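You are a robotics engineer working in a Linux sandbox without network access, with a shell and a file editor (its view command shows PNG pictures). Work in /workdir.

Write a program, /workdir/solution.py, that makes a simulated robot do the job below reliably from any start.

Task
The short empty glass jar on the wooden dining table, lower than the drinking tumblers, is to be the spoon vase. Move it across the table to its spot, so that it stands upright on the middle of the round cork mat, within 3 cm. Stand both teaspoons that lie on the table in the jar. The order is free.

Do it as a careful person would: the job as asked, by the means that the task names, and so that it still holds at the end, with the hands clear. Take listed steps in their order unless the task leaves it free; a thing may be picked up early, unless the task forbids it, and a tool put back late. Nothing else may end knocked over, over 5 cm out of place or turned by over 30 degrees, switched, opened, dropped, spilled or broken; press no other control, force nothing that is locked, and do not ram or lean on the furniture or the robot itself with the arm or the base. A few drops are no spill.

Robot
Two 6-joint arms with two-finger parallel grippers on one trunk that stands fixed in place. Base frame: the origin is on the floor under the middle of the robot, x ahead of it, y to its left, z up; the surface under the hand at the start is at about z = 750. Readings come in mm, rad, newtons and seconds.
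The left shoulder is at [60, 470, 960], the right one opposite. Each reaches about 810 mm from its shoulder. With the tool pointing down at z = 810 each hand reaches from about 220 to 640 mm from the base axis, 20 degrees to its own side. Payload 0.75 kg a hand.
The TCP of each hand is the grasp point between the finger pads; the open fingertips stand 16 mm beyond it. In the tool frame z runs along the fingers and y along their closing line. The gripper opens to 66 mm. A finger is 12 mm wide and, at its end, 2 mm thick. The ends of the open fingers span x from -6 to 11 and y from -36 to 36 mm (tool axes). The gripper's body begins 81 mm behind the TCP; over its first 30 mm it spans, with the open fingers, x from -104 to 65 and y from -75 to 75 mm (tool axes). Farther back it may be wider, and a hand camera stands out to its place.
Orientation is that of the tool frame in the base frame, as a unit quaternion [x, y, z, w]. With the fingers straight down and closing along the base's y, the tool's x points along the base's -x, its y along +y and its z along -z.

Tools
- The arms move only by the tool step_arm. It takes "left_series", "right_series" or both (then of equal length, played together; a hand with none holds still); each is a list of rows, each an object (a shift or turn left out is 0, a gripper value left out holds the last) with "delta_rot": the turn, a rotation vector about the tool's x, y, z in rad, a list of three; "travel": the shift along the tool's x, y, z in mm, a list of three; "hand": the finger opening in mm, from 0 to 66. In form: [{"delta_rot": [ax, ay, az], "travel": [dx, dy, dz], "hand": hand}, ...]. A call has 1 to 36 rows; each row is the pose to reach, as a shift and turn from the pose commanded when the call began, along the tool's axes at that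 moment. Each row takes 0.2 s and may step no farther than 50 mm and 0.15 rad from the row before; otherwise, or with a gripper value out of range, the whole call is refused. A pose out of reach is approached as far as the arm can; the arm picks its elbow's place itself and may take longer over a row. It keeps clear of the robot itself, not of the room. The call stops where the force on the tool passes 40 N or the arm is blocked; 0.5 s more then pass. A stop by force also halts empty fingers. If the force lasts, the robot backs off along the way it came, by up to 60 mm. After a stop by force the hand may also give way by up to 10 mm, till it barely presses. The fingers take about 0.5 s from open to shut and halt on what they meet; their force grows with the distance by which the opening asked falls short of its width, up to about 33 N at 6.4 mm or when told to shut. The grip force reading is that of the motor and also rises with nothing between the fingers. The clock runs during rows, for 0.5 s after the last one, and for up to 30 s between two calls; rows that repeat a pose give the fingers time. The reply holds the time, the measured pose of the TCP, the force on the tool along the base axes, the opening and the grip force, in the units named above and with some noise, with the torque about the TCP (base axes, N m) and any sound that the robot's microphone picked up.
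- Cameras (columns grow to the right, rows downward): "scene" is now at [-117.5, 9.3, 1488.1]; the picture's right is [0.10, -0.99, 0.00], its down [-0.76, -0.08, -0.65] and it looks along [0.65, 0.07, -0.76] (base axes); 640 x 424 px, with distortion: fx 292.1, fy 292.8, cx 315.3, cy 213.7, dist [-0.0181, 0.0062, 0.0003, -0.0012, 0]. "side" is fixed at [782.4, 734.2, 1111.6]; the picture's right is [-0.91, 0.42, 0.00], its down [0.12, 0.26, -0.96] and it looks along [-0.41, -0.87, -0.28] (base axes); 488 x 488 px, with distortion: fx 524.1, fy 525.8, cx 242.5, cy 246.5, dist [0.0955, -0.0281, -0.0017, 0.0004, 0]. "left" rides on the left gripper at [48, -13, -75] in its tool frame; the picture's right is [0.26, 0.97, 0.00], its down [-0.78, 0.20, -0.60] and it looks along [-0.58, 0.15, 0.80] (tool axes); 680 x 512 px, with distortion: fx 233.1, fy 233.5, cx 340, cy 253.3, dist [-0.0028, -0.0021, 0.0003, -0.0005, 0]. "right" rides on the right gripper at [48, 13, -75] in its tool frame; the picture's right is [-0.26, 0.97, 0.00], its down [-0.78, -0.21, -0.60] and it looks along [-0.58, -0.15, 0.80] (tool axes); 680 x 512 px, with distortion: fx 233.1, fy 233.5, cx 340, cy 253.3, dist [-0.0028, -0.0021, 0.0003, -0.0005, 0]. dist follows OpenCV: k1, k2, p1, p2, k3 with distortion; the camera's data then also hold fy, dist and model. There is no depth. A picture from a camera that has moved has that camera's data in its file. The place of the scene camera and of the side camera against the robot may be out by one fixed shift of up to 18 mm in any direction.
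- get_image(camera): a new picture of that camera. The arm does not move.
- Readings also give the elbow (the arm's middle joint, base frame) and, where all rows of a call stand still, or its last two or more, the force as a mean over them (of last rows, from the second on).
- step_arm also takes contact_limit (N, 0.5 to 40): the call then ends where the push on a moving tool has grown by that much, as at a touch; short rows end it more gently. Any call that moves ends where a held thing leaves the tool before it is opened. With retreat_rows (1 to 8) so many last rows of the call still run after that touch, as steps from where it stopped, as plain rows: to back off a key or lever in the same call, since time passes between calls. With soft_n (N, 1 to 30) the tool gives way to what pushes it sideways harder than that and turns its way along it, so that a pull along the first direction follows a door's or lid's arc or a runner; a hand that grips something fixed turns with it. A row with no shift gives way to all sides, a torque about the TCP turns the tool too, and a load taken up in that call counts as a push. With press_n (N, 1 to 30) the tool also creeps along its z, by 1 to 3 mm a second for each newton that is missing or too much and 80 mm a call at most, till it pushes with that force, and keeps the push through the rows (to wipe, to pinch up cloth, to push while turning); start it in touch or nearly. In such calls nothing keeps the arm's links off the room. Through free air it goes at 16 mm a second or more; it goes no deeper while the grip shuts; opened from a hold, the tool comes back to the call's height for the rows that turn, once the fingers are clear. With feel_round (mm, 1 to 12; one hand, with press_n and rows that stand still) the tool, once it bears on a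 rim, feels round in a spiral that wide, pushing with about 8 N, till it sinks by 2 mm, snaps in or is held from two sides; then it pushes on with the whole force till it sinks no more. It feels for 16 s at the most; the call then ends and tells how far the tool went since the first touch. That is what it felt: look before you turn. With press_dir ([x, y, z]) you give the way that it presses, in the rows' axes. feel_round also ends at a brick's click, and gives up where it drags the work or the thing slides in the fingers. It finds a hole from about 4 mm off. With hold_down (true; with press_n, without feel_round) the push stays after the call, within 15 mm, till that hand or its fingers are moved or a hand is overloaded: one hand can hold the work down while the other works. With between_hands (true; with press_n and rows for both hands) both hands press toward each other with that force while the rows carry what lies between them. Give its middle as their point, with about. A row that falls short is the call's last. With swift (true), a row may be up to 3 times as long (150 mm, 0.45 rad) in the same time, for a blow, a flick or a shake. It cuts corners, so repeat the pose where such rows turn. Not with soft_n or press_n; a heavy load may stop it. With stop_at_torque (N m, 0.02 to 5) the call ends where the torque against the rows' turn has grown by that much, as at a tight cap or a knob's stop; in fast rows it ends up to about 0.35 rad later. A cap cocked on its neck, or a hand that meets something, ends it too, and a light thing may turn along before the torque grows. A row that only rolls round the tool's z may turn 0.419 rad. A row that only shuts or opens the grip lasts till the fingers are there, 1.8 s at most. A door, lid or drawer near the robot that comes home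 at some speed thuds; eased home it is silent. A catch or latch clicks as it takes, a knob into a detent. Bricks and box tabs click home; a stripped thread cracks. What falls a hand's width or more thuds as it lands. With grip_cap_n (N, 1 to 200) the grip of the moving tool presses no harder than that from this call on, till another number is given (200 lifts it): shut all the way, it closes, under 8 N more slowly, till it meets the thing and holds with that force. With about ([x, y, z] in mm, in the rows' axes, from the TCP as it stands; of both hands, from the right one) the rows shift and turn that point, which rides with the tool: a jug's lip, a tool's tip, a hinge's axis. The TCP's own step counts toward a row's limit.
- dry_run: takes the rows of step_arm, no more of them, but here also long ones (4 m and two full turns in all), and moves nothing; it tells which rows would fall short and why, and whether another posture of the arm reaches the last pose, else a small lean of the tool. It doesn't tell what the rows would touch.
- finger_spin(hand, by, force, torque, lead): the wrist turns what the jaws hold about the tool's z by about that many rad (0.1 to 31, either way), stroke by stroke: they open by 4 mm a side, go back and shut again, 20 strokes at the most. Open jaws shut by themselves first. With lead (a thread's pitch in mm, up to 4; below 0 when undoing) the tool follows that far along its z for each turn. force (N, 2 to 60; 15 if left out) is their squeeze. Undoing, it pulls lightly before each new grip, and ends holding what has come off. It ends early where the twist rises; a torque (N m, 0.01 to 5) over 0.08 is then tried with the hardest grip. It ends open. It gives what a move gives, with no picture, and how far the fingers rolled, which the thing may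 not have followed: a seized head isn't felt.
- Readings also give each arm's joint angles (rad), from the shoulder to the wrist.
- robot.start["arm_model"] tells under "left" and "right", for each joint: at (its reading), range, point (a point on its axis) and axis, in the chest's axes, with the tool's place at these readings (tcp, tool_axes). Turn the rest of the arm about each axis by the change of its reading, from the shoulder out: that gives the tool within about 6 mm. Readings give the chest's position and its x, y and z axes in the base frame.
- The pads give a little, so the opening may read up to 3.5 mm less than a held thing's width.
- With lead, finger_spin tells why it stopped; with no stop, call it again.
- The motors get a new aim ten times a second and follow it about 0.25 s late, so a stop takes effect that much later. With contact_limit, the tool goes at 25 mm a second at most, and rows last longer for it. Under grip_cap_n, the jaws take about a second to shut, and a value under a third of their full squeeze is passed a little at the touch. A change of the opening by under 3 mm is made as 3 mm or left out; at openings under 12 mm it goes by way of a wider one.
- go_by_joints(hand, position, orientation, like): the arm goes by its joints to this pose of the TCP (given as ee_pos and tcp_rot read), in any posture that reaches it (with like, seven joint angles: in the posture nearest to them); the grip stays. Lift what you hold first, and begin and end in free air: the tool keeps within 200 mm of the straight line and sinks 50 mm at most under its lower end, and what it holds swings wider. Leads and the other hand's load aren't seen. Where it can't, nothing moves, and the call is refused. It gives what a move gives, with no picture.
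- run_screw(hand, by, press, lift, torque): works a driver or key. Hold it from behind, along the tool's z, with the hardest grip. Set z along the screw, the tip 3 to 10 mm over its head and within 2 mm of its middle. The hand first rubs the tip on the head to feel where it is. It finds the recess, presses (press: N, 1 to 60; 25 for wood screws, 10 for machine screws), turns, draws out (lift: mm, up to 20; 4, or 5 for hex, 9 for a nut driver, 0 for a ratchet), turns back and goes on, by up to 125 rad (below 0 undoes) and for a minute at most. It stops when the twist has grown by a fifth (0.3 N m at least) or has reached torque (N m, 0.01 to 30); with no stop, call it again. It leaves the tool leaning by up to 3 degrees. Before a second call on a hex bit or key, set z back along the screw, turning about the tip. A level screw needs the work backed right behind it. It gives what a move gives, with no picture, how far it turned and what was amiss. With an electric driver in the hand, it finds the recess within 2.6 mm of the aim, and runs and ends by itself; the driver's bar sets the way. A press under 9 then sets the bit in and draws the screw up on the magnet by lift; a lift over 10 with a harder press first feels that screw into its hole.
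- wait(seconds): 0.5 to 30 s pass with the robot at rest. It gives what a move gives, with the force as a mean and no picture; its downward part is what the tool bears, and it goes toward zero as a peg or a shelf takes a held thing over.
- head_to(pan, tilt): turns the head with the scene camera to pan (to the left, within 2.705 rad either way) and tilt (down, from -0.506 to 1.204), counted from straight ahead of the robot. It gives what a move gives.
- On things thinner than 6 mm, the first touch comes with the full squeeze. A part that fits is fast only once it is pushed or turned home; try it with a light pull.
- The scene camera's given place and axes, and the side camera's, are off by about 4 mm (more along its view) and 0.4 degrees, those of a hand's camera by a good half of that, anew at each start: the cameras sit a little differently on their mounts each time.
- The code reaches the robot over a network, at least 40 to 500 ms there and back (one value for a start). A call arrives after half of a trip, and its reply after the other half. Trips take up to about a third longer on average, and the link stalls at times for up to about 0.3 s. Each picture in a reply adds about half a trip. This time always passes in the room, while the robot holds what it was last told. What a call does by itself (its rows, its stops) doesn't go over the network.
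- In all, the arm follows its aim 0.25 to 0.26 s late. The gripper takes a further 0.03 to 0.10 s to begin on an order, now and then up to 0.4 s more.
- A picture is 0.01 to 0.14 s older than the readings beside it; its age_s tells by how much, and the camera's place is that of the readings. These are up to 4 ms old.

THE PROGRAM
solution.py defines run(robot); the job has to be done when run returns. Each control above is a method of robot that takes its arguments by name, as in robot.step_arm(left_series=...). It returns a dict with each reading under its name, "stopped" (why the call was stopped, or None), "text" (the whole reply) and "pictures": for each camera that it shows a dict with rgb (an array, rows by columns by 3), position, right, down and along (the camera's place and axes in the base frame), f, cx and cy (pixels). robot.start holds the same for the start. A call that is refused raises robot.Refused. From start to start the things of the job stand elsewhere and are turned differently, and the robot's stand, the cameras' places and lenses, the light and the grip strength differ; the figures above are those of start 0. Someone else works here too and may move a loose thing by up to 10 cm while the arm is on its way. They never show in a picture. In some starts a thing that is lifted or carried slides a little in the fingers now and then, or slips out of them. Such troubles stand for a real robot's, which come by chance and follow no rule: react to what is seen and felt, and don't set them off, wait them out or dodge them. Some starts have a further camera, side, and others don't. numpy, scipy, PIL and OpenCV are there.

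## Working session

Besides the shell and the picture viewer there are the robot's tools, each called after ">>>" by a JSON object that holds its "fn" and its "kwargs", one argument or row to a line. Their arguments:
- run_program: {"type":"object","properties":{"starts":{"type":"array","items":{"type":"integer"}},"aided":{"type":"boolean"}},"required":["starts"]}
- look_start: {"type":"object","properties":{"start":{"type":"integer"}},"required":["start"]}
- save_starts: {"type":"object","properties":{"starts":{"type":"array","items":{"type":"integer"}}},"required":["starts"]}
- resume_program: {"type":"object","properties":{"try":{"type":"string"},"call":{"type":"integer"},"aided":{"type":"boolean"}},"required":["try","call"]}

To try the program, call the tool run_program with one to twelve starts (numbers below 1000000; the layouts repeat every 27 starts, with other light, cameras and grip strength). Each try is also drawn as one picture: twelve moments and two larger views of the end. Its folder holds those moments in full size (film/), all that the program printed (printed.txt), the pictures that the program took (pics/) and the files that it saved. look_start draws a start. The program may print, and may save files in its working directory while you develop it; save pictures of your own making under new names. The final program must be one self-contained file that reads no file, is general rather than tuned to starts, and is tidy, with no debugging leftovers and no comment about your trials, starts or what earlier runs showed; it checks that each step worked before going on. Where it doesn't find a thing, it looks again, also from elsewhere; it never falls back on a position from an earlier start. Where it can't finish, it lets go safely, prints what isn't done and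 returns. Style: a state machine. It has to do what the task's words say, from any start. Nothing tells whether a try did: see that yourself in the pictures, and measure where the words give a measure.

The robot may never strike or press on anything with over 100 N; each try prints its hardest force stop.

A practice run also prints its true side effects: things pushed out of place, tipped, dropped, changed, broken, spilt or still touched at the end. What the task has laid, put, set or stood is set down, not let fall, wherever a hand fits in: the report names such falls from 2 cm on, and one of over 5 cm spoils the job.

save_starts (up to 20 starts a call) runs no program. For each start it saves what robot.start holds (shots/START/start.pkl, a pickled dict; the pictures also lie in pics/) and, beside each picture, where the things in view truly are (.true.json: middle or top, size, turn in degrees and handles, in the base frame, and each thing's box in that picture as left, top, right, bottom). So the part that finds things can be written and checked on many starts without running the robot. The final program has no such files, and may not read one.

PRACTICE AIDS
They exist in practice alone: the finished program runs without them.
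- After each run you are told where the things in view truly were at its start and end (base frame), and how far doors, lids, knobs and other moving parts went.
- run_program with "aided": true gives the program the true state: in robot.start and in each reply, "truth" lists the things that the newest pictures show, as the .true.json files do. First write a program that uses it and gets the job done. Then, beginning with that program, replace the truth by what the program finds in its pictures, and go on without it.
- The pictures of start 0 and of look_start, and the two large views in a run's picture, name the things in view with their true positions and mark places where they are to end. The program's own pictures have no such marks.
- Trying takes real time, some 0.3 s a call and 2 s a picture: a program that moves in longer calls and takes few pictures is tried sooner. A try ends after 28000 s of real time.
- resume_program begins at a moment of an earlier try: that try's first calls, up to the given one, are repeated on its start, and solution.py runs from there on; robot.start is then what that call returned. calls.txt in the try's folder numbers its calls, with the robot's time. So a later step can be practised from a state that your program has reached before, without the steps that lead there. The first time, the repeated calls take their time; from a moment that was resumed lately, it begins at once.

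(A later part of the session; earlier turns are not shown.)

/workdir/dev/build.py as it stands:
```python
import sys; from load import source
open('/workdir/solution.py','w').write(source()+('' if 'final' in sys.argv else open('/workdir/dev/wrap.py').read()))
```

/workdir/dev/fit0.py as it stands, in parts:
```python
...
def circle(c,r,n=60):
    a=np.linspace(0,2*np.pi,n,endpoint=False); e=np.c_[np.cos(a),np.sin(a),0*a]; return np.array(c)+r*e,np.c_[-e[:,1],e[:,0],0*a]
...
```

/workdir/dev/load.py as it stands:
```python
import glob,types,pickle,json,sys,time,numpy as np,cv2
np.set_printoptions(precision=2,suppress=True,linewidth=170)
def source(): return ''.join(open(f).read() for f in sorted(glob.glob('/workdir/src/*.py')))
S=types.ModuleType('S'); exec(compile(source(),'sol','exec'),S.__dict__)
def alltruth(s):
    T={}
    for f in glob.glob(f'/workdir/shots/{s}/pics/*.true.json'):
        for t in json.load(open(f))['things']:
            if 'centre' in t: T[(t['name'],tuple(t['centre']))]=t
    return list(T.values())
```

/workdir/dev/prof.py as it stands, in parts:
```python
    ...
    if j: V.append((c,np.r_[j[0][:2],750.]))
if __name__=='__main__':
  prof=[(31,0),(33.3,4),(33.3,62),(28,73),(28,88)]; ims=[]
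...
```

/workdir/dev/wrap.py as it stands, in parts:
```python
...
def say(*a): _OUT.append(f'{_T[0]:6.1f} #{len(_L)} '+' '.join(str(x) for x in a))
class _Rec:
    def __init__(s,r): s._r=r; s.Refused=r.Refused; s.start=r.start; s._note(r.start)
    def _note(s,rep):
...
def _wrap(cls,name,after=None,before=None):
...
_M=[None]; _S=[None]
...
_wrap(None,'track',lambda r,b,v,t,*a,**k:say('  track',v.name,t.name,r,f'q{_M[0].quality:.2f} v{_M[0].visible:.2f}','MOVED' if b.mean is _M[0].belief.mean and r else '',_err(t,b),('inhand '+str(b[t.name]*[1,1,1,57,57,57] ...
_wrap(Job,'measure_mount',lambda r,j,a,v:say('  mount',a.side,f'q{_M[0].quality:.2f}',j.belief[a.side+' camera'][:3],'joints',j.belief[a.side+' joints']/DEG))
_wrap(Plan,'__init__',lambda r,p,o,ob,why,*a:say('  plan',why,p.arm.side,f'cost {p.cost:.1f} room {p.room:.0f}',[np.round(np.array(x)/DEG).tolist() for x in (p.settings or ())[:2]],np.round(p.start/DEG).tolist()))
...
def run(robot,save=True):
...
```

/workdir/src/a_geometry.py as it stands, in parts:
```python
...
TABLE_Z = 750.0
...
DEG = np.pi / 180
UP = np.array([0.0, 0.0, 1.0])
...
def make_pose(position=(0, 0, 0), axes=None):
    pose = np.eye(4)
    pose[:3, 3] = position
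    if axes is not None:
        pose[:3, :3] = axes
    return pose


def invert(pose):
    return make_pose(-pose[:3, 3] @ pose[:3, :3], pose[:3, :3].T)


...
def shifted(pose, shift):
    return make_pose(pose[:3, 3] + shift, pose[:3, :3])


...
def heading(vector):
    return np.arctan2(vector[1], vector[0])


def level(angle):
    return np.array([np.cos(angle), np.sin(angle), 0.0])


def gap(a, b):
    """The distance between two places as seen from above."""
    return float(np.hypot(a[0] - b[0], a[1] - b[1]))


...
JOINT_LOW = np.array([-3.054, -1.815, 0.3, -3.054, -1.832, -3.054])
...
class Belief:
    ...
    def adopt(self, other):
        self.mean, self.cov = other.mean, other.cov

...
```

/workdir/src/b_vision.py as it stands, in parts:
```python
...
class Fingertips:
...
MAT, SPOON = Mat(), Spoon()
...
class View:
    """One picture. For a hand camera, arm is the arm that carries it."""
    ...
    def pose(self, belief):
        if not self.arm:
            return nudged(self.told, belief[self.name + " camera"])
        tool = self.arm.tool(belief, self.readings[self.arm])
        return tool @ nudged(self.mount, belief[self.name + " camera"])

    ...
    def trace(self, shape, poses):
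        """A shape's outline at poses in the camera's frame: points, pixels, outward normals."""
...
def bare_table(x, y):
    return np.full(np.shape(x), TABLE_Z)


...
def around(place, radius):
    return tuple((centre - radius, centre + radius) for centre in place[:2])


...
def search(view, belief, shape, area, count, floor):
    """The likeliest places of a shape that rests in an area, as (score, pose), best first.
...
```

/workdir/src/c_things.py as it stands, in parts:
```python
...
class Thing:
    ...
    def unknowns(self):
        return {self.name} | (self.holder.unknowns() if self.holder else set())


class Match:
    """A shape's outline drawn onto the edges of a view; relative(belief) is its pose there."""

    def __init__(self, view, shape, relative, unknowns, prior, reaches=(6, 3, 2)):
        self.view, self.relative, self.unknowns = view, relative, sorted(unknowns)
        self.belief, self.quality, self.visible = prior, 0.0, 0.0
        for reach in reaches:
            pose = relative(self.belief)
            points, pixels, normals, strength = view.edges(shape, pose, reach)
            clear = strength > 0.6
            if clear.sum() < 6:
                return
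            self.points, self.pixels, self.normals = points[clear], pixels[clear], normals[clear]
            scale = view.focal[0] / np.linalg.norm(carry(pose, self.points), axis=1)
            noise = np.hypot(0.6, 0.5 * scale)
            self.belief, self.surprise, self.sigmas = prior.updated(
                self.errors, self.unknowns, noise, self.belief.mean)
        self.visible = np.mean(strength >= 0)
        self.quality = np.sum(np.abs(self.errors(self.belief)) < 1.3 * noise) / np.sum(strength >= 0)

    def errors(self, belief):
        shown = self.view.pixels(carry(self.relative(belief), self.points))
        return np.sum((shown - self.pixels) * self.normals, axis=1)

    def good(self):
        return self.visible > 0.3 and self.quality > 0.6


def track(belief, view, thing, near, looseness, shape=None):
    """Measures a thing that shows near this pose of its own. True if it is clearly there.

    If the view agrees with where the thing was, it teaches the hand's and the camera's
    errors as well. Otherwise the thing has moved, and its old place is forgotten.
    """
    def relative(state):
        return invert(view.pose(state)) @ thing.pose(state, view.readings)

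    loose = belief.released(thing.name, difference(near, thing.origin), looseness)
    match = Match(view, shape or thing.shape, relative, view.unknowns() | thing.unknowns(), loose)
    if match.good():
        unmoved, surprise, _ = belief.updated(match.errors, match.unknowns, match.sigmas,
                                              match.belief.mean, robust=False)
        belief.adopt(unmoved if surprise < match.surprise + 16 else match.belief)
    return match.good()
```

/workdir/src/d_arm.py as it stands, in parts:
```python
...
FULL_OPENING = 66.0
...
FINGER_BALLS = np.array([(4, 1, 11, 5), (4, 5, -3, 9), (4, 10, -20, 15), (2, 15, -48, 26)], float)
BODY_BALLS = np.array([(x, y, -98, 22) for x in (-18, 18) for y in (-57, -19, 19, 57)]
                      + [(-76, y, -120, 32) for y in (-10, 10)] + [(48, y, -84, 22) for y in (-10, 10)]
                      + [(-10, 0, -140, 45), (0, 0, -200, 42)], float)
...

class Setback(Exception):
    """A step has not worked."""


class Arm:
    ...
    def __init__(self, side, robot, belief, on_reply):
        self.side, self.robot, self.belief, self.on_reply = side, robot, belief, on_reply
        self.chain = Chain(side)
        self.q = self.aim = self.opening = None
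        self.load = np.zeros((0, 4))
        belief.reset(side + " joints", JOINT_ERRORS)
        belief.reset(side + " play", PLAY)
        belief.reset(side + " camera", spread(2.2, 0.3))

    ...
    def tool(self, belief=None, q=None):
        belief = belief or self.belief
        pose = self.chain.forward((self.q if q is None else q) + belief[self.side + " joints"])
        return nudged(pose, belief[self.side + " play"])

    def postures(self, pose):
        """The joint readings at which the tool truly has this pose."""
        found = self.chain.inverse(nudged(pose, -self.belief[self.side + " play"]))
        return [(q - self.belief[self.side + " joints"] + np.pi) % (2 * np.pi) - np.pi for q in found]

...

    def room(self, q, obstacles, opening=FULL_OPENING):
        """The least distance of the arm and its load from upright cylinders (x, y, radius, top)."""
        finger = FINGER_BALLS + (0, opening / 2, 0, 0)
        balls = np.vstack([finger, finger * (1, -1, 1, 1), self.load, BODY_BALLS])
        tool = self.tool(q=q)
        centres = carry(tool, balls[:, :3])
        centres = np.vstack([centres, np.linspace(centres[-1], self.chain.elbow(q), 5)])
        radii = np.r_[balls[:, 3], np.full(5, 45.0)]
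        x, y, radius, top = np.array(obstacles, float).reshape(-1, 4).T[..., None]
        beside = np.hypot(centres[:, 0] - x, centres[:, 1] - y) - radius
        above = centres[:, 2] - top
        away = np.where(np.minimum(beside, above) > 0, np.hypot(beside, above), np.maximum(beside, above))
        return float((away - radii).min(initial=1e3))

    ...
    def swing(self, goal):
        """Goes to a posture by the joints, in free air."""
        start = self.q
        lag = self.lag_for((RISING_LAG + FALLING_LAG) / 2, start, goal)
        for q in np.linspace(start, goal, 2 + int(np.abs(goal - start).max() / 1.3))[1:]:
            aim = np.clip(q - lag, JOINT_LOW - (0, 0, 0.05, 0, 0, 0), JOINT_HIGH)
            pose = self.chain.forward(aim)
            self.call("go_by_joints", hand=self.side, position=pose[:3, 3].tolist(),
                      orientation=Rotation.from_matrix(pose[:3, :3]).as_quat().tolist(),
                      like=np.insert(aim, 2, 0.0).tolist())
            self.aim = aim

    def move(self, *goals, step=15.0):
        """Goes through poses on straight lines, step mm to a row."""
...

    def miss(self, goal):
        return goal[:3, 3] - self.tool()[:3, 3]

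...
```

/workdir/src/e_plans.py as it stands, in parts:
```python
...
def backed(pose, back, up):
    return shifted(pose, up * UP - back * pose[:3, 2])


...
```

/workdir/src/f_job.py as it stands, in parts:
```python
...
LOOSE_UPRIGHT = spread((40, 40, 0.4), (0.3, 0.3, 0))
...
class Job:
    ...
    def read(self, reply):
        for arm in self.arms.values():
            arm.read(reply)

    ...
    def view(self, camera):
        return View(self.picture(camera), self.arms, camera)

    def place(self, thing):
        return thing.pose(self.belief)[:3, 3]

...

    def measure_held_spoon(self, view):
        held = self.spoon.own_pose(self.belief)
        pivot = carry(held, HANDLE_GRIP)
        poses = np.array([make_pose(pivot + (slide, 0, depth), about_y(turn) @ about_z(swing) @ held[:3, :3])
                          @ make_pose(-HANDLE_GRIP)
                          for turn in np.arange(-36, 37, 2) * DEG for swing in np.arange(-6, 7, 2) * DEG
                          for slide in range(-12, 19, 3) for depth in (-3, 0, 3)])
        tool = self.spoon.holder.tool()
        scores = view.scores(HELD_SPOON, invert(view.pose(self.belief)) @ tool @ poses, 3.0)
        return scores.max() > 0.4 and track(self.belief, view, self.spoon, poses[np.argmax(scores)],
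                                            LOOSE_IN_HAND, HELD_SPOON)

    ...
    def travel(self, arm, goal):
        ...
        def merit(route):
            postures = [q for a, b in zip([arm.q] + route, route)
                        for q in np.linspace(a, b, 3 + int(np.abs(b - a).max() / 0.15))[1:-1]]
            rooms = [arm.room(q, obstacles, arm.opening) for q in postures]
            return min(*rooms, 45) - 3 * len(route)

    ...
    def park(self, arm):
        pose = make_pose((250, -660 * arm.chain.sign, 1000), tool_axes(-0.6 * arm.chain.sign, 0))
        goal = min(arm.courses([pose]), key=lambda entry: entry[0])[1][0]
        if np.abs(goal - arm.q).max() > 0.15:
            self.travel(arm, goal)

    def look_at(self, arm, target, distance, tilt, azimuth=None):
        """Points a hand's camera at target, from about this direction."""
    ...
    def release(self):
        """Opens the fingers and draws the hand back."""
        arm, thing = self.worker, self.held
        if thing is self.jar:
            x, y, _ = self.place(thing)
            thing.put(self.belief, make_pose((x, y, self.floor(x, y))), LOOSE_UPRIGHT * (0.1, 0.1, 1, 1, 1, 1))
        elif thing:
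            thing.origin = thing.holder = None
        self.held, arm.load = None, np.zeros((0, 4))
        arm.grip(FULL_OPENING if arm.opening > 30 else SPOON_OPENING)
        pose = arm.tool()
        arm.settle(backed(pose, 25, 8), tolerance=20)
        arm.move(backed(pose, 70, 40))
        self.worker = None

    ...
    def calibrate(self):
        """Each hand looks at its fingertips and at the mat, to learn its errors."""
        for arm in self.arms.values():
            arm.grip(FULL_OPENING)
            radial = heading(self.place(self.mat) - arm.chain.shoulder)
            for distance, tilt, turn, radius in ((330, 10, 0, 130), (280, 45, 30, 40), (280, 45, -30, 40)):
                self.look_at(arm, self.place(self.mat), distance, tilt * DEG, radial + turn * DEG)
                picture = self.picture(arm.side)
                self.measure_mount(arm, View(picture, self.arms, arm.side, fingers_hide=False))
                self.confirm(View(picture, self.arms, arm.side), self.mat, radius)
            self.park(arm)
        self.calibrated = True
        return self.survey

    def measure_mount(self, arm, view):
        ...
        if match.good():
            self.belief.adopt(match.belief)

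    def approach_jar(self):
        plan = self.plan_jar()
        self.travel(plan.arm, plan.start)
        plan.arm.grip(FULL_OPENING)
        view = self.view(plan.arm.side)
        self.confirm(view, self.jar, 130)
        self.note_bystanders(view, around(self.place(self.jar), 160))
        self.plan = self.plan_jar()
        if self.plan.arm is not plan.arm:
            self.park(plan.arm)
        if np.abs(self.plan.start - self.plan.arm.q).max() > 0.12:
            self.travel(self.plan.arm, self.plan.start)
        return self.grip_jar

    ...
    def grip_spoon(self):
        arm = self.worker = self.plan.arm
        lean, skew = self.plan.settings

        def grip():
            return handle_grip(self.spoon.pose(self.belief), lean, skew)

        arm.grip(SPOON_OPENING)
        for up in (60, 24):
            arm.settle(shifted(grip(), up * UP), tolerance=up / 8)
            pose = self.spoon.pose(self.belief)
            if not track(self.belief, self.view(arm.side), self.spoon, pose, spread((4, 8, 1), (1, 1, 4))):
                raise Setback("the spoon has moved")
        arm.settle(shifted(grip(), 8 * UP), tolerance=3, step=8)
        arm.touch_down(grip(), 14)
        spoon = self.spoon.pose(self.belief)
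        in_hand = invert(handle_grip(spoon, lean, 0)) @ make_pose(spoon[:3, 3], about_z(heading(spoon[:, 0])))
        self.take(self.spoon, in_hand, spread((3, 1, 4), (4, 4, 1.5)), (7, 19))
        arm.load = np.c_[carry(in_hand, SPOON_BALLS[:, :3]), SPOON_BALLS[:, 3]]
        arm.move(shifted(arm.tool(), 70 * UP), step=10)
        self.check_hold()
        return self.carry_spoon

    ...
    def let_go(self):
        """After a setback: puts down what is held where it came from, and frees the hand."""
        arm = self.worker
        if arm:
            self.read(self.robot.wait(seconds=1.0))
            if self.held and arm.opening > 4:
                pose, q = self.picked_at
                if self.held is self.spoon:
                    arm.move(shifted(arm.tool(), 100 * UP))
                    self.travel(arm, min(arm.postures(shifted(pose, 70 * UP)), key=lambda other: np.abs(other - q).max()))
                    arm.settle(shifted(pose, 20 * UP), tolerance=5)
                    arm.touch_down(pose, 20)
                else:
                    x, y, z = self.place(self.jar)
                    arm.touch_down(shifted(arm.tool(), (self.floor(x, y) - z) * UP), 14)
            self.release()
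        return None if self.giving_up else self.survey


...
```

>>> {"fn": "run_program", "kwargs": {
  "starts": [1],
  "aided": true
}}

```text
start 1: the program ran to its end; ended at 33 s after 26 calls; force stops 0; side effects: none; picture: runs/005_start1/film.png
truly, at the start (base frame, mm): empty jelly jar middle [661.0, -281.0, 794.0], turned -63.0 degrees; cork trivet middle [598.0, -49.0, 756.0], turned -17.0 degrees; teaspoon middle [607.0, 146.0, 753.0], turned -89.0 degrees; teaspoon middle [464.0, -160.0, 753.0], turned 88.0 degrees
truly, at the end (base frame, mm): empty jelly jar middle [661.0, -281.0, 794.0], turned -63.0 degrees; cork trivet middle [598.0, -49.0, 756.0], turned -17.0 degrees; teaspoon middle [607.0, 146.0, 753.0], turned -89.0 degrees; teaspoon middle [464.0, -160.0, 753.0], turned 88.0 degrees; napkin middle [460.0, -550.0, 752.0], its own corners [[536.0, -627.0, 751.0], [537.0, -620.0, 752.0], [531.0, -622.0, 753.0], [530.0, -623.0, 754.0]], 26% lying open; pepper shaker middle [760.0, -210.0, 792.0], turned 90.0 degrees; tumbler middle [860.0, 30.0, 808.0], turned 90.0 degrees; salt shaker middle [760.0, -270.0, 792.0], turned 90.0 degrees; fork middle [600.0, -530.0, 752.0], turned 90.0 degrees
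Setback: the mat does not show where it was.
Setback: the mat does not show where it was.
Setback: the mat does not show where it was.
Not done: the jar is not on the middle of the mat; 2 of the teaspoons not seen in the jar
```

```bash
cd /workdir; cat runs/005_start1/log.txt | cut -c1-190 | head -24; ls runs/005_start1/pics
```

```text
   0.0 #0 STATE survey
   3.3 #2     swing right [ 250.5 -660.4 1000. ] dq [ 0  4 -4  0  2 -3] w66.0
   6.9 #4     swing left [251.  659.7 999.9] dq [ 3 -1  1  0 -5  0] w66.0
   8.2 #6   search scene mat 0.87@614,-62 0.35@470,-558 0.33@794,-372
   8.2 #6   track scene mat True q1.00 v1.00  at [602.1 -60.3 756. ] err [  4.1 -11.3   0. ] 
   8.2 #6 STATE calibrate
   9.8 #7     grip left 66.0 66.0
   9.8 #7   plan a place to look from left cost 3.8 room 184 [] [44.0, 40.0, 50.0, 0.0, 59.0, 0.0]
  13.2 #9     swing left [516.4  23.5 968.4] dq [-1  1  8  5 -1 -2] w66.0
  13.2 #10   mount left q0.95 [ 1.3  4.5 -1.4] joints [0. 0. 0. 0. 0. 0.]
  13.2 #10   search left mat 0.30@602,-82 0.25@542,78 0.23@686,-196
  13.2 #10 SETBACK the mat does not show where it was
  13.2 #10 STATE let_go
  13.2 #10 STATE survey
  17.0 #12     swing left [250.8 660.7 999.7] dq [ 5  3 -2 -7 -3 -2] w66.0
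  18.1 #14   search scene mat 0.89@604,-60 0.18@590,-84 0.18@590,-84
  18.1 #14   track scene mat True q1.00 v1.00  at [601.4 -59.4 756. ] err [  3.4 -10.4   0. ] 
  18.1 #14 STATE calibrate
  19.6 #15     grip left 66.0 66.0
  19.6 #15   plan a place to look from left cost 3.8 room 184 [] [44.0, 40.0, 51.0, 0.0, 59.0, 0.0]
  23.0 #17     swing left [514.6  23.1 967.8] dq [ 1  1  9  7 -3  3] w66.0
  23.0 #18   mount left q0.65 [ 1.3  4.6 -1.5] joints [0. 0. 0. 0. 0. 0.]
  23.0 #18   search left mat 0.30@601,-81 0.26@541,79 0.24@683,-195
  23.0 #18 SETBACK the mat does not show where it was
000_left.json
000_left.png
000_right.json
000_right.png
000_scene.json
000_scene.png
000_side.json
000_side.png
007_scene.json
007_scene.png
011_left.json
011_left.png
016_scene.json
016_scene.png
020_left.json
020_left.png
025_scene.json
025_scene.png
029_left.json
029_left.png
```

```bash
cd /workdir; cat > dev/replay.py <<'E'
from load import *
class Stop(BaseException): pass
class Fake:
    class Refused(Exception): pass
    def __init__(s,start,L,stop): s.start=start; s.L=L; s.i=0; s.stop=stop
    def __getattr__(s,n):
        def f(**k):
            if s.i>=min(s.stop,len(s.L)) or s.L[s.i][0]!=n: raise Stop
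            r=s.L[s.i][2]; s.i+=1
            if isinstance(r,str): raise s.Refused(r)
            return r
        return f
def replay(run,stop=10**6,patch=None):
    """returns module, job, views{call:view}, marks{call:[(pixels,colour)]}"""
    M=types.ModuleType('M'); exec(compile(source()+open('/workdir/dev/wrap.py').read(),'sol','exec'),M.__dict__)
    if patch: patch(M)
    start,L=pickle.load(open(glob.glob(f'/workdir/runs/*{run}*/log.pkl')[0],'rb')); views={}; marks={}; jobs=[]
    def seen(r,v,*a,**k): v.n=len(M._L); views[v.n]=v; v.belief0=M.copy.deepcopy(jobs[0].belief); v.truth=dict(M._TRUTH)
    M._wrap(M.View,'__init__',seen); M._wrap(M.Job,'__init__',before=lambda j,r:jobs.append(j))
    def matched(r,m,v,shape,rel,*a,**k):
        marks.setdefault(v.n,[]).append((v.trace(shape,rel(m.belief)[None])[1][0],(0,255,0) if m.good() else (0,0,255)))
    M._wrap(M.Match,'__init__',matched)
    def searched(r,v,b,shape,*a):
        if r: marks.setdefault(v.n,[]).append((v.trace(shape,(M.invert(v.pose(b))@r[0][1])[None])[1][0],(255,255,0)))
    M._wrap(None,'search',searched)
    try: M.run(Fake(start,L,stop),save=False)
    except Stop: pass
    return M,jobs[0],views,marks
def draw(v,marks,z=1,crop=None):
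    im=cv2.resize((v.rgb[...,::-1]*(.6+.4*v.free[...,None])).astype(np.uint8),None,fx=z,fy=z,interpolation=cv2.INTER_CUBIC)
    for px,c in marks:
        for a in px: cv2.circle(im,tuple(np.clip((a+.5)*z,-99,5000).astype(int).tolist()),1,c,-1)
    if crop: x,y,w,h=[int(c*z) for c in crop]; im=im[y:y+h,x:x+w].copy()
    cv2.putText(im,f'{v.n} {v.name}',(4,14),0,.5,(0,255,255)); return im
def sheet(ims,cols=2,path='/workdir/v/a.jpg'):
    h=max(i.shape[0] for i in ims); w=max(i.shape[1] for i in ims)
    ims=[np.pad(i,((0,h-i.shape[0]),(0,w-i.shape[1]),(0,0))) for i in ims]; cols=min(cols,len(ims))
    while len(ims)%cols: ims.append(ims[0]*0)
    cv2.imwrite(path,np.vstack([np.hstack(ims[i:i+cols]) for i in range(0,len(ims),cols)]),[1,88])
if __name__=='__main__':
    ns=[int(a) for a in sys.argv[2].split(',')]
    M,j,V,K=replay(sys.argv[1],max(ns))
    crop=eval(sys.argv[4]) if len(sys.argv)>4 else None
    print('\n'.join(l[:190] for l in M._OUT if int(l.split('#')[1].split()[0]) in ns))
    sheet([draw(V[n],K.get(n,[]),float(sys.argv[3]) if len(sys.argv)>3 else 1,crop) for n in ns],int(sys.argv[5]) if len(sys.argv)>5 else 2)
E
python3 dev/replay.py 005_start1 6,10 >/dev/null
```

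```text
(no output)
```

View /workdir/v/a.jpg

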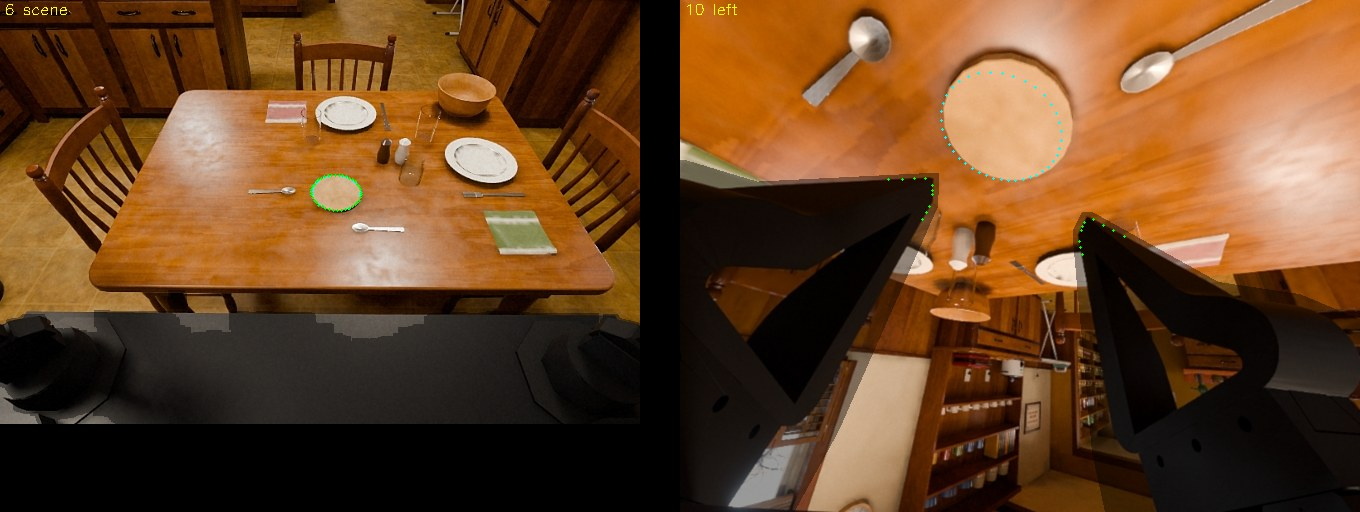

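```bash
cd /workdir; python3 - <<'E'
s=open('src/c_things.py').read()
s=s.replace('''    """A shape's outline drawn onto the edges of a view; relative(belief) is its pose there."""

    def __init__(self, view, shape, relative, unknowns, prior, reaches=(6, 3, 2)):''','''    """A shape's outline drawn onto the edges of a view.

    relative(belief) is the shape's pose in the camera's frame; it shows near the given pose.
    """

    def __init__(self, view, shape, pose, relative, unknowns, prior, reaches=(6, 3, 2)):''')
s=s.replace("            pose = relative(self.belief)\n            points","            points")
s=s.replace("""noise, self.belief.mean)
""","""noise, self.belief.mean)
            pose = relative(self.belief)
""")
s=s.replace("looseness, shape=None):","looseness, shape=None, shown=None):")
s=s.replace("""    match = Match(view, shape or thing.shape, relative, view.unknowns() | thing.unknowns(), loose)
""","""    first = relative(loose) if shown is None else invert(view.pose(belief)) @ shown
    match = Match(view, shape or thing.shape, first, relative, view.unknowns() | thing.unknowns(), loose)
""")
open('src/c_things.py','w').write(s)
s=open('src/f_job.py').read()
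i=s.index("            for distance, tilt, turn, radius in"); j=s.index("    def approach_jar")
s=s[:i]+'''            for distance, tilt, turn in ((330, 10, 0), (280, 45, 30), (280, 45, -30)):
                self.look_at(arm, self.place(self.mat), distance, tilt * DEG, radial + turn * DEG)
                picture = self.picture(arm.side)
                self.measure_mount(View(picture, self.arms, arm.side, fingers_hide=False))
                self.measure_mat(View(picture, self.arms, arm.side))
            self.park(arm)
        self.calibrated = True
        return self.survey

'''+s[j:]
s=s.replace('''    def measure_held_spoon(''','''    def measure_mount(self, view):
        def relative(state):
            return invert(view.pose(state)) @ view.arm.tool(state)

        match = Match(view, Fingertips(view.arm.opening), relative(self.belief), relative,
                      {view.name + " camera"}, self.belief, reaches=(12, 5, 2))
        if match.good():
            self.belief.adopt(match.belief)

    def measure_mat(self, view):
        """Measures the mat with a camera so far out that the table seems higher or lower."""
        area = around(self.place(self.mat), 110)
        found = [search(view, self.belief, MAT, area, 1, lambda x, y, rise=rise: bare_table(x, y) + rise)[0]
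                 for rise in range(-48, 49, 12)]
        _, shown = max(found, key=lambda entry: entry[0])
        if not track(self.belief, view, self.mat, make_pose((*shown[:2, 3], TABLE_Z)), LOOSE_UPRIGHT, shown=shown):
            self.doubted.append((self.mat, self.place(self.mat)))
            raise Setback("the mat does not show where it was")

    def measure_held_spoon(''')
open('src/f_job.py','w').write(s)
s=open('dev/wrap.py').read()
s=s.replace("lambda r,j,a,v:say('  mount',a.side,f'q{_M[0].quality:.2f}',j.belief[a.side+' camera'][:3],'joints',j.belief[a.side+' joints']/DEG)","lambda r,j,v:say('  mount',v.name,f'q{_M[0].quality:.2f}',j.belief[v.name+' camera'][:3],'joints',j.belief[v.name+' joints']/DEG)")
open('dev/wrap.py','w').write(s)
s=open('dev/replay.py').read()
s=s.replace("def matched(r,m,v,shape,rel,","def matched(r,m,v,shape,first,rel,")
open('dev/replay.py','w').write(s)
E
python3 dev/replay.py 005_start1 6,10; python3 dev/build.py
```

```text
   8.2 #6   search scene mat 0.87@614,-62 0.35@470,-558 0.33@794,-372
   8.2 #6   track scene mat True q1.00 v1.00  at [602.1 -60.3 756. ] err [  4.1 -11.3   0. ] 
   8.2 #6 STATE calibrate
  13.2 #10   mount left q0.95 [ 1.3  4.5 -1.4] joints [0. 0. 0. 0. 0. 0.]
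  13.2 #10   track left mat True q1.00 v1.00  at [593.6 -47.2 756. ] err [-4.4  1.8  0. ] 
  13.2 #10   plan a place to look from left cost 0.8 room 126 [] [57.0, 43.0, 60.0, -32.0, 49.0, 60.0]
```

>>> {"fn": "run_program", "kwargs": {
  "starts": [1],
  "aided": true
}}

```text
start 1: the program ran to its end; ended at 122 s after 91 calls; force stops 0; side effects: teaspoon is still touched; picture: runs/006_start1/film.png
truly, at the start (base frame, mm): empty jelly jar middle [661.0, -281.0, 794.0], turned -63.0 degrees; cork trivet middle [598.0, -49.0, 756.0], turned -17.0 degrees; teaspoon middle [607.0, 146.0, 753.0], turned -89.0 degrees; teaspoon middle [464.0, -160.0, 753.0], turned 88.0 degrees
truly, at the end (base frame, mm): empty jelly jar middle [601.0, -47.0, 806.0], turned -60.0 degrees; cork trivet middle [598.0, -49.0, 756.0], turned -17.0 degrees; teaspoon middle [774.0, 164.0, 993.0], turned -77.0 degrees; teaspoon middle [464.0, -160.0, 753.0], turned 88.0 degrees; pepper shaker middle [760.0, -210.0, 792.0], turned 90.0 degrees; salt shaker middle [760.0, -270.0, 792.0], turned 90.0 degrees; tumbler middle [860.0, 30.0, 808.0], turned 90.0 degrees; tumbler middle [880.0, -370.0, 808.0], turned 90.0 degrees; napkin middle [1050.0, 130.0, 752.0], its own corners [[1126.0, 53.0, 751.0], [1127.0, 60.0, 752.0], [1121.0, 58.0, 753.0], [1120.0, 57.0, 754.0]], 26% lying open; fork middle [600.0, -530.0, 752.0], turned 90.0 degrees; supper plate middle [750.0, -530.0, 761.0], turned 90.0 degrees
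Setback: the left arm refused a move: it found no way there; nothing moved.
Setback: the left arm cannot reach that far.
Setback: the left arm cannot reach that far.
Setback: the left arm cannot reach that far.
Setback: the left arm cannot reach that far.
Not done: 2 of the teaspoons not seen in the jar
```

```bash
cd /workdir; cat runs/006_start1/log.txt | cut -c1-175 | sed -n 10,150p | sed 's/  */ /g'
```

```text
 13.4 #10 mount left q1.00 [ 1.9 4.4 -1.8] joints [0. 0. 0. 0. 0. 0.]
 13.4 #10 track left mat True q0.85 v1.00 at [593.6 -47.3 756. ] err [-4.4 1.7 0. ] 
 13.4 #10 plan a place to look from left cost 0.8 room 126 [] [57.0, 43.0, 60.0, -32.0, 48.0, 60.0]
 15.5 #11 swing left [478.1 -18. 911.9] dq [-1 4 -3 9 0 -5] w66.0
 15.5 #12 mount left q0.15 [ 1.8 4.3 -1.9] joints [ 0.1 0.2 0.1 -2. 1.9 -1.2]
 15.5 #12 track left mat True q0.93 v1.00 at [594.8 -42.1 756. ] err [-3.2 6.9 0. ] 
 15.5 #12 plan a place to look from left cost 1.0 room 126 [] [30.0, 43.0, 60.0, 38.0, 49.0, -61.0]
 19.3 #14 swing left [560.1 73.4 911.8] dq [ 1 -2 8 0 2 -2] w66.0
 19.3 #15 mount left q0.55 [ 1.7 4.5 -1.9] joints [ 0.3 0.1 0. -3.3 2.4 0.5]
 19.3 #15 track left mat True q0.93 v1.00 at [594. -40.9 756. ] err [-4. 8.1 -0. ] 
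 23.0 #17 swing left [ 250.1 661.4 1000.3] dq [ 1 4 -5 -1 2 -3] w66.0
 24.2 #18 grip right 66.0 66.0
 24.2 #18 plan a place to look from right cost 1.5 room 201 [] [39.0, 40.0, 44.0, 0.0, 75.0, 0.0]
 27.5 #20 swing right [532. -89.7 986.5] dq [-2 1 6 10 -1 -3] w66.0
 27.5 #21 mount right q1.00 [ 0.5 -0.3 0.4] joints [0. 0. 0. 0. 0. 0.]
 27.5 #21 track right mat True q0.90 v1.00 at [595. -40.2 756. ] err [-3. 8.8 -0. ] 
 27.5 #21 plan a place to look from right cost 0.9 room 126 [] [24.0, 33.0, 80.0, 37.0, 45.0, -69.0]
 29.8 #22 swing right [ 552. -151.8 909.3] dq [ 0 8 -1 -4 1 3] w66.0
 29.8 #23 mount right q1.00 [ 0.6 -0.3 0.5] joints [ 0.1 -0.4 -0.2 3.3 -0.9 1. ]
 29.8 #23 track right mat True q1.00 v1.00 at [597.3 -37. 756. ] err [-0.7 12. -0. ] 
 29.8 #23 plan a place to look from right cost 1.0 room 126 [] [54.0, 33.0, 79.0, -44.0, 46.0, 69.0]
 33.7 #25 swing right [479.1 -56.3 911.4] dq [-3 1 3 10 0 -7] w66.0
 33.7 #26 mount right q0.90 [ 0.4 -0.3 0.5] joints [-0.4 -0.3 -0.1 4.3 -1.6 -1.2]
 33.7 #26 track right mat True q0.93 v1.00 at [596.9 -37.4 756. ] err [-1.1 11.6 -0. ] 
 37.8 #28 swing right [ 251.6 -659.8 999.8] dq [ 1 5 -3 4 1 0] w66.0
 37.8 #28 STATE survey
 39.0 #30 search scene mat 0.90@597,-37 0.16@585,-63 0.16@585,-63
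 39.0 #30 track scene mat True q1.00 v1.00 at [597. -37.4 756. ] err [-1. 11.6 -0. ] 
 39.0 #30 search scene jar 0.71@659,-269 0.40@757,-207 0.39@726,-201
 39.0 #30 track scene jar True q0.94 v1.00 at [ 657.7 -268.2 794. ] err [-3.3 12.8 0. ] 
 39.0 #30 search scene shaker 0.69@750,-195 0.49@753,-256 0.43@727,-190
 39.0 #30 search scene tumbler 0.66@863,-352 0.53@715,-232 0.52@900,-370
 39.0 #30 STATE approach_jar
 39.0 #30 plan the jar right cost 1.4 room 34 [31.0, [34.0, 38.0, 39.0]] [13.0, 22.0, 83.0, 10.0, 48.0, -27.0]
 42.7 #31 swing right [ 590. -312.2 962.4] dq [-1 3 2 6 6 0] w66.0
 44.0 #32 grip right 66.0 66.0
 44.0 #33 search right jar 0.67@662,-270 0.27@746,-222 0.24@776,-199
 44.0 #33 track right jar True q0.85 v1.00 at [ 659.5 -269.6 794. ] err [-1.5 11.4 0. ] 
 44.0 #33 search right shaker 0.58@754,-200 0.40@753,-259 0.29@799,-172
 44.0 #33 search right tumbler 0.44@659,-273 0.34@722,-162 0.32@784,-236
 44.0 #33 plan the jar right cost 1.0 room 33 [31.0, [33.0, 38.0, 39.0]] [13.0, 23.0, 83.0, 10.0, 48.0, -26.0]
 44.0 #33 STATE grip_jar
 46.6 #34 move right [ 630.8 -289.4 921.8] miss [0.4 1.1 1.9] rot [ 0.2 -0.3 -0.3] lag [ -6 6 11 7 16 -13] w66.0
 46.6 #35 search right jar 0.61@659,-270 0.18@689,-251 0.12@642,-288
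 46.6 #35 track right jar True q0.88 v1.00 at [ 660.2 -269.3 794.1] err [-0.8 11.7 0.1] 
 48.5 #36 move right [ 648.7 -274.4 877.3] miss [ 0.3 -2.3 2. ] rot [-0.7 -0.1 0.5] lag [-3 6 16 1 8 -5] w66.0
 49.5 #37 move right [ 648.8 -277.8 877.1] miss [0.2 1.1 2.3] rot [ 0.1 -0.2 -0. ] lag [ 1 44 17 5 -4 2] w66.0
 49.5 #38 search right jar 0.66@661,-269 0.16@629,-294 0.16@682,-252
 49.5 #38 track right jar True q0.88 v1.00 at [ 660.9 -269. 794.1] err [-0.1 12. 0.1] 
 51.1 #39 move right [ 653.2 -275. 868.8] miss [-0.4 0.7 0.7] rot [ 0.3 0.1 -0.1] lag [-3 4 17 0 4 -5] w66.0
 51.1 #40 search right jar 0.68@660,-269 0.18@681,-246 0.15@629,-296
 51.1 #40 track right jar True q0.94 v1.00 at [ 661. -268.8 794.1] err [-0. 12.2 0.1] 
 52.7 #41 move right [ 657.3 -271.7 857.2] miss [-1. -0.1 0.4] rot [-0.2 -0.1 0.4] lag [-3 8 10 -9 9 3] w66.0
 54.1 #42 move right [ 660.6 -268.3 841.6] miss [ 0.1 -0.8 1.4] rot [-0.2 -0. 0.1] lag [-2 6 13 -6 5 5] w66.0
 55.1 #43 move right [ 660.3 -268.8 841.3] miss [ 0.3 -0.3 1.7] rot [ 0.2 0. -0.3] lag [-2 44 13 3 -5 -1] w66.0
 56.2 #44 move right [ 658.7 -268.1 841. ] miss [ 1.9 -1. 2. ] rot [-0.2 -0.7 0. ] lag [-2 46 12 -3 4 -2] w66.0
 57.2 #45 move right [ 659.9 -268.6 842.3] miss [ 0.7 -0.4 0.7] rot [ 0.2 -0.3 -0.3] lag [-2 49 8 2 14 3] w66.0
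 58.6 #46 grip right 0.0 56.4
 58.6 #46 STATE carry_jar
 60.1 #47 move right [ 657.3 -272. 866.5] miss [1.8 2.1 8.4] rot [ 0.4 -0.8 -0.2] lag [ 0 57 17 5 -3 -15] w56.4
 61.1 #48 move right [ 659. -270. 875.1] miss [ 0.1 0.1 -0.2] rot [ 0.2 -0.1 0.3] lag [-1 57 15 -4 9 -3] w56.4
 63.7 #49 move right [ 568.4 -175.6 876.9] miss [-0.7 1.3 -2. ] rot [ 0.1 0.2 -0.2] lag [ -5 54 0 6 9 -11] w56.4
 66.6 #50 move right [592.5 -39.4 867.2] miss [3.7 0.7 7.7] rot [ 0.7 -0.6 0.2] lag [ -1 1 38 -2 -11 -2] w55.9
 67.6 #51 move right [596.3 -37.7 873.2] miss [-0.2 -0.9 1.7] rot [-0.2 -0.4 0.2] lag [ 3 11 24 -2 -5 6] w55.9
 67.6 #51 STATE set_jar
 68.7 #52 move right [596.2 -40.3 857.3] miss [1. 2.4 9.4] rot [ 0.9 -0.2 -0.3] lag [ 3 8 17 -2 -5 0] w55.9
 69.9 #53 move right [596.2 -38.7 863.3] miss [1. 0.8 3.4] rot [ 0.4 -0.6 -0. ] lag [ 3 53 9 -6 8 -6] w55.9
 70.9 #54 move right [596.4 -39.2 856.5] miss [0.8 1.3 2.9] rot [ 0.2 -0.1 -0.1] lag [ 3 48 16 3 -2 -7] w55.9
 72.2 #55 move right [599. -36.4 857.7] miss [-1.8 -1.4 -5.3] rot [-1. 0.2 0.2] lag [ 1 0 10 3 1 -7] w55.9
 72.2 #55 touch True [-1.8 -1.4 -3. ]
 73.6 #56 grip right 66.0 66.0
 75.2 #57 move right [588.7 -45.7 876.7] miss [-0. 0.2 6.2] rot [ 0.3 -0.1 -0. ] lag [ 1 53 2 -2 0 2] w66.0
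 77.3 #58 move right [570.1 -60.3 953.8] miss [ 0.5 -0. -0.6] rot [-0.2 -0.3 -0. ] lag [-1 53 -2 -1 0 0] w66.0
 77.3 #58 plan a place to look from right cost 0.4 room 142 [] [39.0, 28.0, 70.0, -5.0, 54.0, 2.0]
 78.5 #59 swing right [520.9 -99.9 984.7] dq [-1 9 -3 -1 -5 -2] w66.0
 78.5 #60 search right mat 0.80@596,-38 0.21@698,-100 0.20@602,6
 78.5 #60 track right mat True q0.97 v1.00 at [597.7 -37.5 755.8] err [-0.3 11.5 -0.2] 
 78.5 #60 search right jar 0.68@601,-35 0.20@626,-19 0.17@644,-80
 78.5 #60 track right jar True q0.76 v1.00 at [601.3 -35. 806. ] err [ 0.3 12. 0. ] 
 78.5 #60 STATE survey
 82.2 #62 swing right [ 250.2 -660.5 999. ] dq [ 3 1 2 -5 -4 -2] w66.0
 83.4 #64 search scene mat 0.85@597,-37 0.19@585,-63 0.19@585,-63
 83.4 #64 track scene mat True q1.00 v1.00 at [597.5 -37.2 755.8] err [-0.5 11.8 -0.2] 
 83.4 #64 search scene jar 0.73@601,-36 0.13@574,-56 0.13@574,-56
 83.4 #64 track scene jar True q0.91 v1.00 at [601. -35.4 806.1] err [ 0. 11.6 0.1] 
 83.4 #64 search scene shaker 0.70@754,-195 0.53@756,-256 0.48@734,-191
 83.4 #64 search scene tumbler 0.67@867,-350 0.51@909,-361 0.49@841,-341
 83.4 #64 search scene spoon 0.85@607,159 0.81@466,-151 0.49@497,-541
 83.4 #64 track scene spoon True q0.92 v1.00 at [607. 158.1 753.5] err [ 0. 12.1 0.5] yaw 0.0 
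 83.4 #64 STATE approach_spoon
 83.4 #64 plan the spoon left cost 2.0 room 175 [16.0, 0.0] [19.0, 54.0, 31.0, 18.0, 87.0, 110.0]
 89.9 #66 swing left [603.6 225.2 915.4] dq [-1 9 0 4 9 -3] w66.0
 91.1 #67 grip left 66.0 66.0
 91.1 #68 search left spoon 0.73@605,154 0.17@525,64 0.16@561,73
 91.1 #68 track left spoon True q1.00 v1.00 at [606.7 157.1 753.6] err [-0.3 11.1 0.6] yaw 0.2 
 91.1 #68 plan the spoon left cost 1.3 room 175 [16.0, 0.0] [19.0, 54.0, 31.0, 19.0, 87.0, 110.0]
 91.1 #68 STATE grip_spoon
 93.3 #69 grip left 40.0 40.1
 95.5 #70 move left [604.4 216.9 823.1] miss [1. 0.6 2.5] rot [ 0.4 -0.4 0.2] lag [-4 9 -2 1 8 -2] w40.1
 95.5 #71 track left spoon True q1.00 v0.78 at [605.7 156.9 753.6] err [-1.3 10.9 0.6] yaw 0.3 
 97.2 #72 move left [603.4 217.7 785. ] miss [ 0.9 -0.4 4.6] rot [-0.2 -0.4 0.2] lag [-4 14 -9 2 12 3] w40.1
 98.3 #73 move left [601.4 216.4 781.7] miss [2.8 0.9 7.9] rot [-0.1 -0.7 -0.2] lag [-2 54 -3 -5 6 0] w40.1
 99.3 #74 move left [604.1 219. 788.7] miss [ 0.1 -1.7 0.8] rot [-0.3 -0.1 0.2] lag [ 1 55 11 1 0 1] w40.1
 99.3 #75 track left spoon True q1.00 v0.64 at [605.5 156.8 753.6] err [-1.5 10.8 0.6] yaw 0.4 
 101.0 #76 move left [603.9 217.6 770.8] miss [ 0.2 -0.3 2.8] rot [ 0.2 -0.3 -0.2] lag [-4 9 -3 -3 5 5] w40.1
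 102.1 #77 move left [602.8 217.4 765.4] miss [ 1.3 -0.1 1.4] rot [-0.3 0. 0.3] lag [-2 1 4 -1 2 2] w40.1
 103.2 #78 move left [604.4 217.1 765.6] miss [-0.3 0.2 -4.1] rot [ 0.4 0.1 -0.1] lag [ 1 -8 17 -1 6 -1] w40.8
 103.2 #78 touch True [-0.3 0.2 0. ]
 104.6 #79 grip left 0.0 13.4
 107.2 #80 move left [605.5 217.7 827.1] miss [ 0.6 -2.2 8.2] rot [-0.5 -0.6 -0.1] lag [-1 59 8 0 -2 -2] w13.4
 107.2 #80 STATE carry_spoon
 108.5 #81 grip right 66.0 66.0
 108.5 #81 plan a place to look from right cost 0.9 room 189 [] [13.0, 45.0, 43.0, 44.0, 84.0, -78.0]
 111.6 #83 swing right [ 599.8 -198.2 1010.8] dq [ 1 0 7 -4 0 2] w66.0
 111.6 #84 search right jar 0.68@599,-39 0.24@599,-7 0.16@595,-69
 111.6 #84 track right jar True q0.88 v1.00 at [600.5 -36.3 806.1] err [-0.5 10.7 0.1] 
 111.6 #84 plan the jar's mouth left cost 18.6 room -2 [-55.0, 12.0] [40.0, 54.0, 31.0, -153.0, -39.0, 152.0]
 113.1 #85 swing left [605.3 218.5 893.2] dq [ 0 5 13 -6 -7 -1] w13.4
 115.0 #87 SETBACK the left arm refused a move: it found no way there; nothing moved
 115.0 #87 STATE let_go
 116.8 #88 SETBACK the left arm cannot reach that far
 116.8 #88 STATE let_go
 118.5 #89 SETBACK the left arm cannot reach that far
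 118.5 #89 STATE let_go
 120.1 #90 SETBACK the left arm cannot reach that far
 120.1 #90 STATE let_go
 121.7 #91 SETBACK the left arm cannot reach that far
 121.7 #91 cpu 9.558976053
```

```bash
cd /workdir; python3 - <<'E'
import sys; sys.path.insert(0,'dev')
from load import *
st,L=pickle.load(open('runs/006_start1/log.pkl','rb'))
for n,k,r in L[84:87]:
    print(n,np.round(k['position']),np.degrees(k['like']).round(), r if isinstance(r,str) else np.degrees(r['left_joint angles']).round())
print(L[85][2]['text'][:600])
E
```

```text
go_by_joints [613. 203. 937.] [ 20.  52.   0.  34.  19.  83. 110.] [ 20.  54.   0.  36.  19.  82. 110.]
go_by_joints [ 749.  217. 1037.] [ 27.  52.   0.  33. -39.  41. 124.] [ 27.  52.   0.  34. -39.  41. 124.]
go_by_joints [ 704.   52. 1161.] [ 33.  51.   0.  32. -96.   1. 138.] it found no way there; nothing moved
t: 115.0
left_ee_pos: [748.9, 218.3, 1019.0]
left_tcp_rot: [-0.556, 0.654, -0.322, 0.399]
left_contact_force: [-12.1, 7.4, -0.4]
left_torque: [-0.03, 0.28, 0.15]
left_grip_width: 13.4
left_finger_force: 33.3
left_joint angles: [0.463, 0.913, 0.0, 0.602, -0.674, 0.723, 2.169]
left_elbow: [305.0, 348.1, 1097.1]
right_ee_pos: [595.3, -204.1, 997.6]
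right_tcp_rot: [-0.649, 0.657, 0.282, 0.259]
right_contact_force: [-20.1, -5.3, -1.8]
right_torque: [-0.16, 0.08, 0.0]
right_grip_width: 66.0
right_finger_force: 0.1
right_joint angles: [0.227, 0.789, 0.0, 0.75, 0.775, 1.459, -1.365]
right_elbow: [308.
```

```bash
cd /workdir; python3 - <<'E'
s=open('src/d_arm.py').read()
s=s.replace('''    def room(self, q, obstacles, opening=FULL_OPENING):
        """The least distance of the arm and its load from upright cylinders (x, y, radius, top)."""
        finger = FINGER_BALLS + (0, opening / 2, 0, 0)
        balls = np.vstack([finger, finger * (1, -1, 1, 1), self.load, BODY_BALLS])''','''    def room(self, q, obstacles, opening, load=NO_LOAD):
        """The least distance of the arm and a load from upright cylinders (x, y, radius, top)."""
        finger = FINGER_BALLS + (0, opening / 2, 0, 0)
        balls = np.vstack([finger, finger * (1, -1, 1, 1), load, BODY_BALLS])''')
s=s.replace("        self.load = np.zeros((0, 4))\n","        self.load = NO_LOAD\n").replace("\n\nclass Setback","NO_LOAD = np.zeros((0, 4))\n\n\nclass Setback")
s=s.replace('''        for q in np.linspace(start, goal, 2 + int(np.abs(goal - start).max() / 1.3))[1:]:
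''','''        stops = np.linspace(start, goal, 2 + int(np.abs(goal - start).max() / 1.3))[1:-1]
        for q in [*stops[np.abs(stops[:, 4]) > 0.25], goal]:
''')
s=s.replace('''    def miss(self, goal):''','''    def withdraw(self, shift):
        """Shifts the hand, and draws it towards the shoulder as far as its reach demands."""
        pose = self.tool()
        inward = level(heading(self.chain.shoulder - pose[:3, 3]))
        goals = [shifted(pose, shift + back * inward) for back in range(0, 200, 10)]
        self.move(next((goal for goal in goals if any(q[2] > JOINT_LOW[2] for q in self.postures(goal))), pose))

    def miss(self, goal):''')
open('src/d_arm.py','w').write(s)
s=open('src/f_job.py').read()
s=s.replace("arm.room(q, obstacles, arm.opening)","arm.room(q, obstacles, arm.opening, arm.load)").replace("None, np.zeros((0, 4))","None, NO_LOAD")
s=s.replace("        arm.move(backed(pose, 70, 40))\n","        arm.withdraw(32 * UP - 45 * pose[:3, 2])\n")
s=s.replace("""                    arm.move(shifted(arm.tool(), 100 * UP))
""","""                    if gap(self.place(self.spoon), self.place(self.jar)) < 60:
                        arm.withdraw(100 * UP)
""").replace("arm.move(shifted(arm.tool(), 70 * UP), step=10)","arm.withdraw(70 * UP)")
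open('src/f_job.py','w').write(s)
E
python3 dev/build.py
cat > dev/lg.sh <<'E'
#!/bin/bash
# lg.sh run [from-pattern] [exclude]
f=$(ls -d /workdir/runs/*$1*/log.txt | tail -1)
sed -n "/${2:-STATE}/,\$p" $f | grep -vE "${3:-zzzz}" | sed 's/  */ /g; s/\[ /[/g' | cut -c1-${4:-150}
E
chmod +x dev/lg.sh
```

```text
(no output)
```

>>> {"fn": "run_program", "kwargs": {
  "starts": [1],
  "aided": true
}}

```text
start 1: the program ran to its end; ended at 137 s after 100 calls; force stops 2, the hardest at 40 N; side effects: none; picture: runs/007_start1/film.png
truly, at the start (base frame, mm): empty jelly jar middle [661.0, -281.0, 794.0], turned -63.0 degrees; cork trivet middle [598.0, -49.0, 756.0], turned -17.0 degrees; teaspoon middle [607.0, 146.0, 753.0], turned -89.0 degrees; teaspoon middle [464.0, -160.0, 753.0], turned 88.0 degrees
truly, at the end (base frame, mm): empty jelly jar middle [603.0, -50.0, 806.0], turned -58.0 degrees; cork trivet middle [598.0, -49.0, 756.0], turned -17.0 degrees; teaspoon middle [612.0, 147.0, 753.0], turned -89.0 degrees; teaspoon middle [464.0, -160.0, 753.0], turned 88.0 degrees; pepper shaker middle [760.0, -210.0, 792.0], turned 90.0 degrees; salt shaker middle [760.0, -270.0, 792.0], turned 90.0 degrees; tumbler middle [860.0, 30.0, 808.0], turned 90.0 degrees; tumbler middle [880.0, -370.0, 808.0], turned 90.0 degrees; fork middle [600.0, -530.0, 752.0], turned 90.0 degrees; supper plate middle [750.0, -530.0, 761.0], turned 90.0 degrees; napkin middle [460.0, -550.0, 752.0], its own corners [[536.0, -627.0, 751.0], [537.0, -620.0, 752.0], [531.0, -622.0, 753.0], [530.0, -623.0, 754.0]], 26% lying open
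Setback: the right arm was stopped: stopped in row 2 (right hand): the force on the tool passed its limit at 40 N (the readings are from after the stop); the commanded pose is now the measured one.
Setback: the right arm was stopped: stopped in row 3 (right hand): the force on the tool passed its limit at 40 N (the readings are from after the stop); the commanded pose is now the measured one.
Setback: the left arm refused a move: it found no way there; nothing moved.
Not done: 2 of the teaspoons not seen in the jar
```

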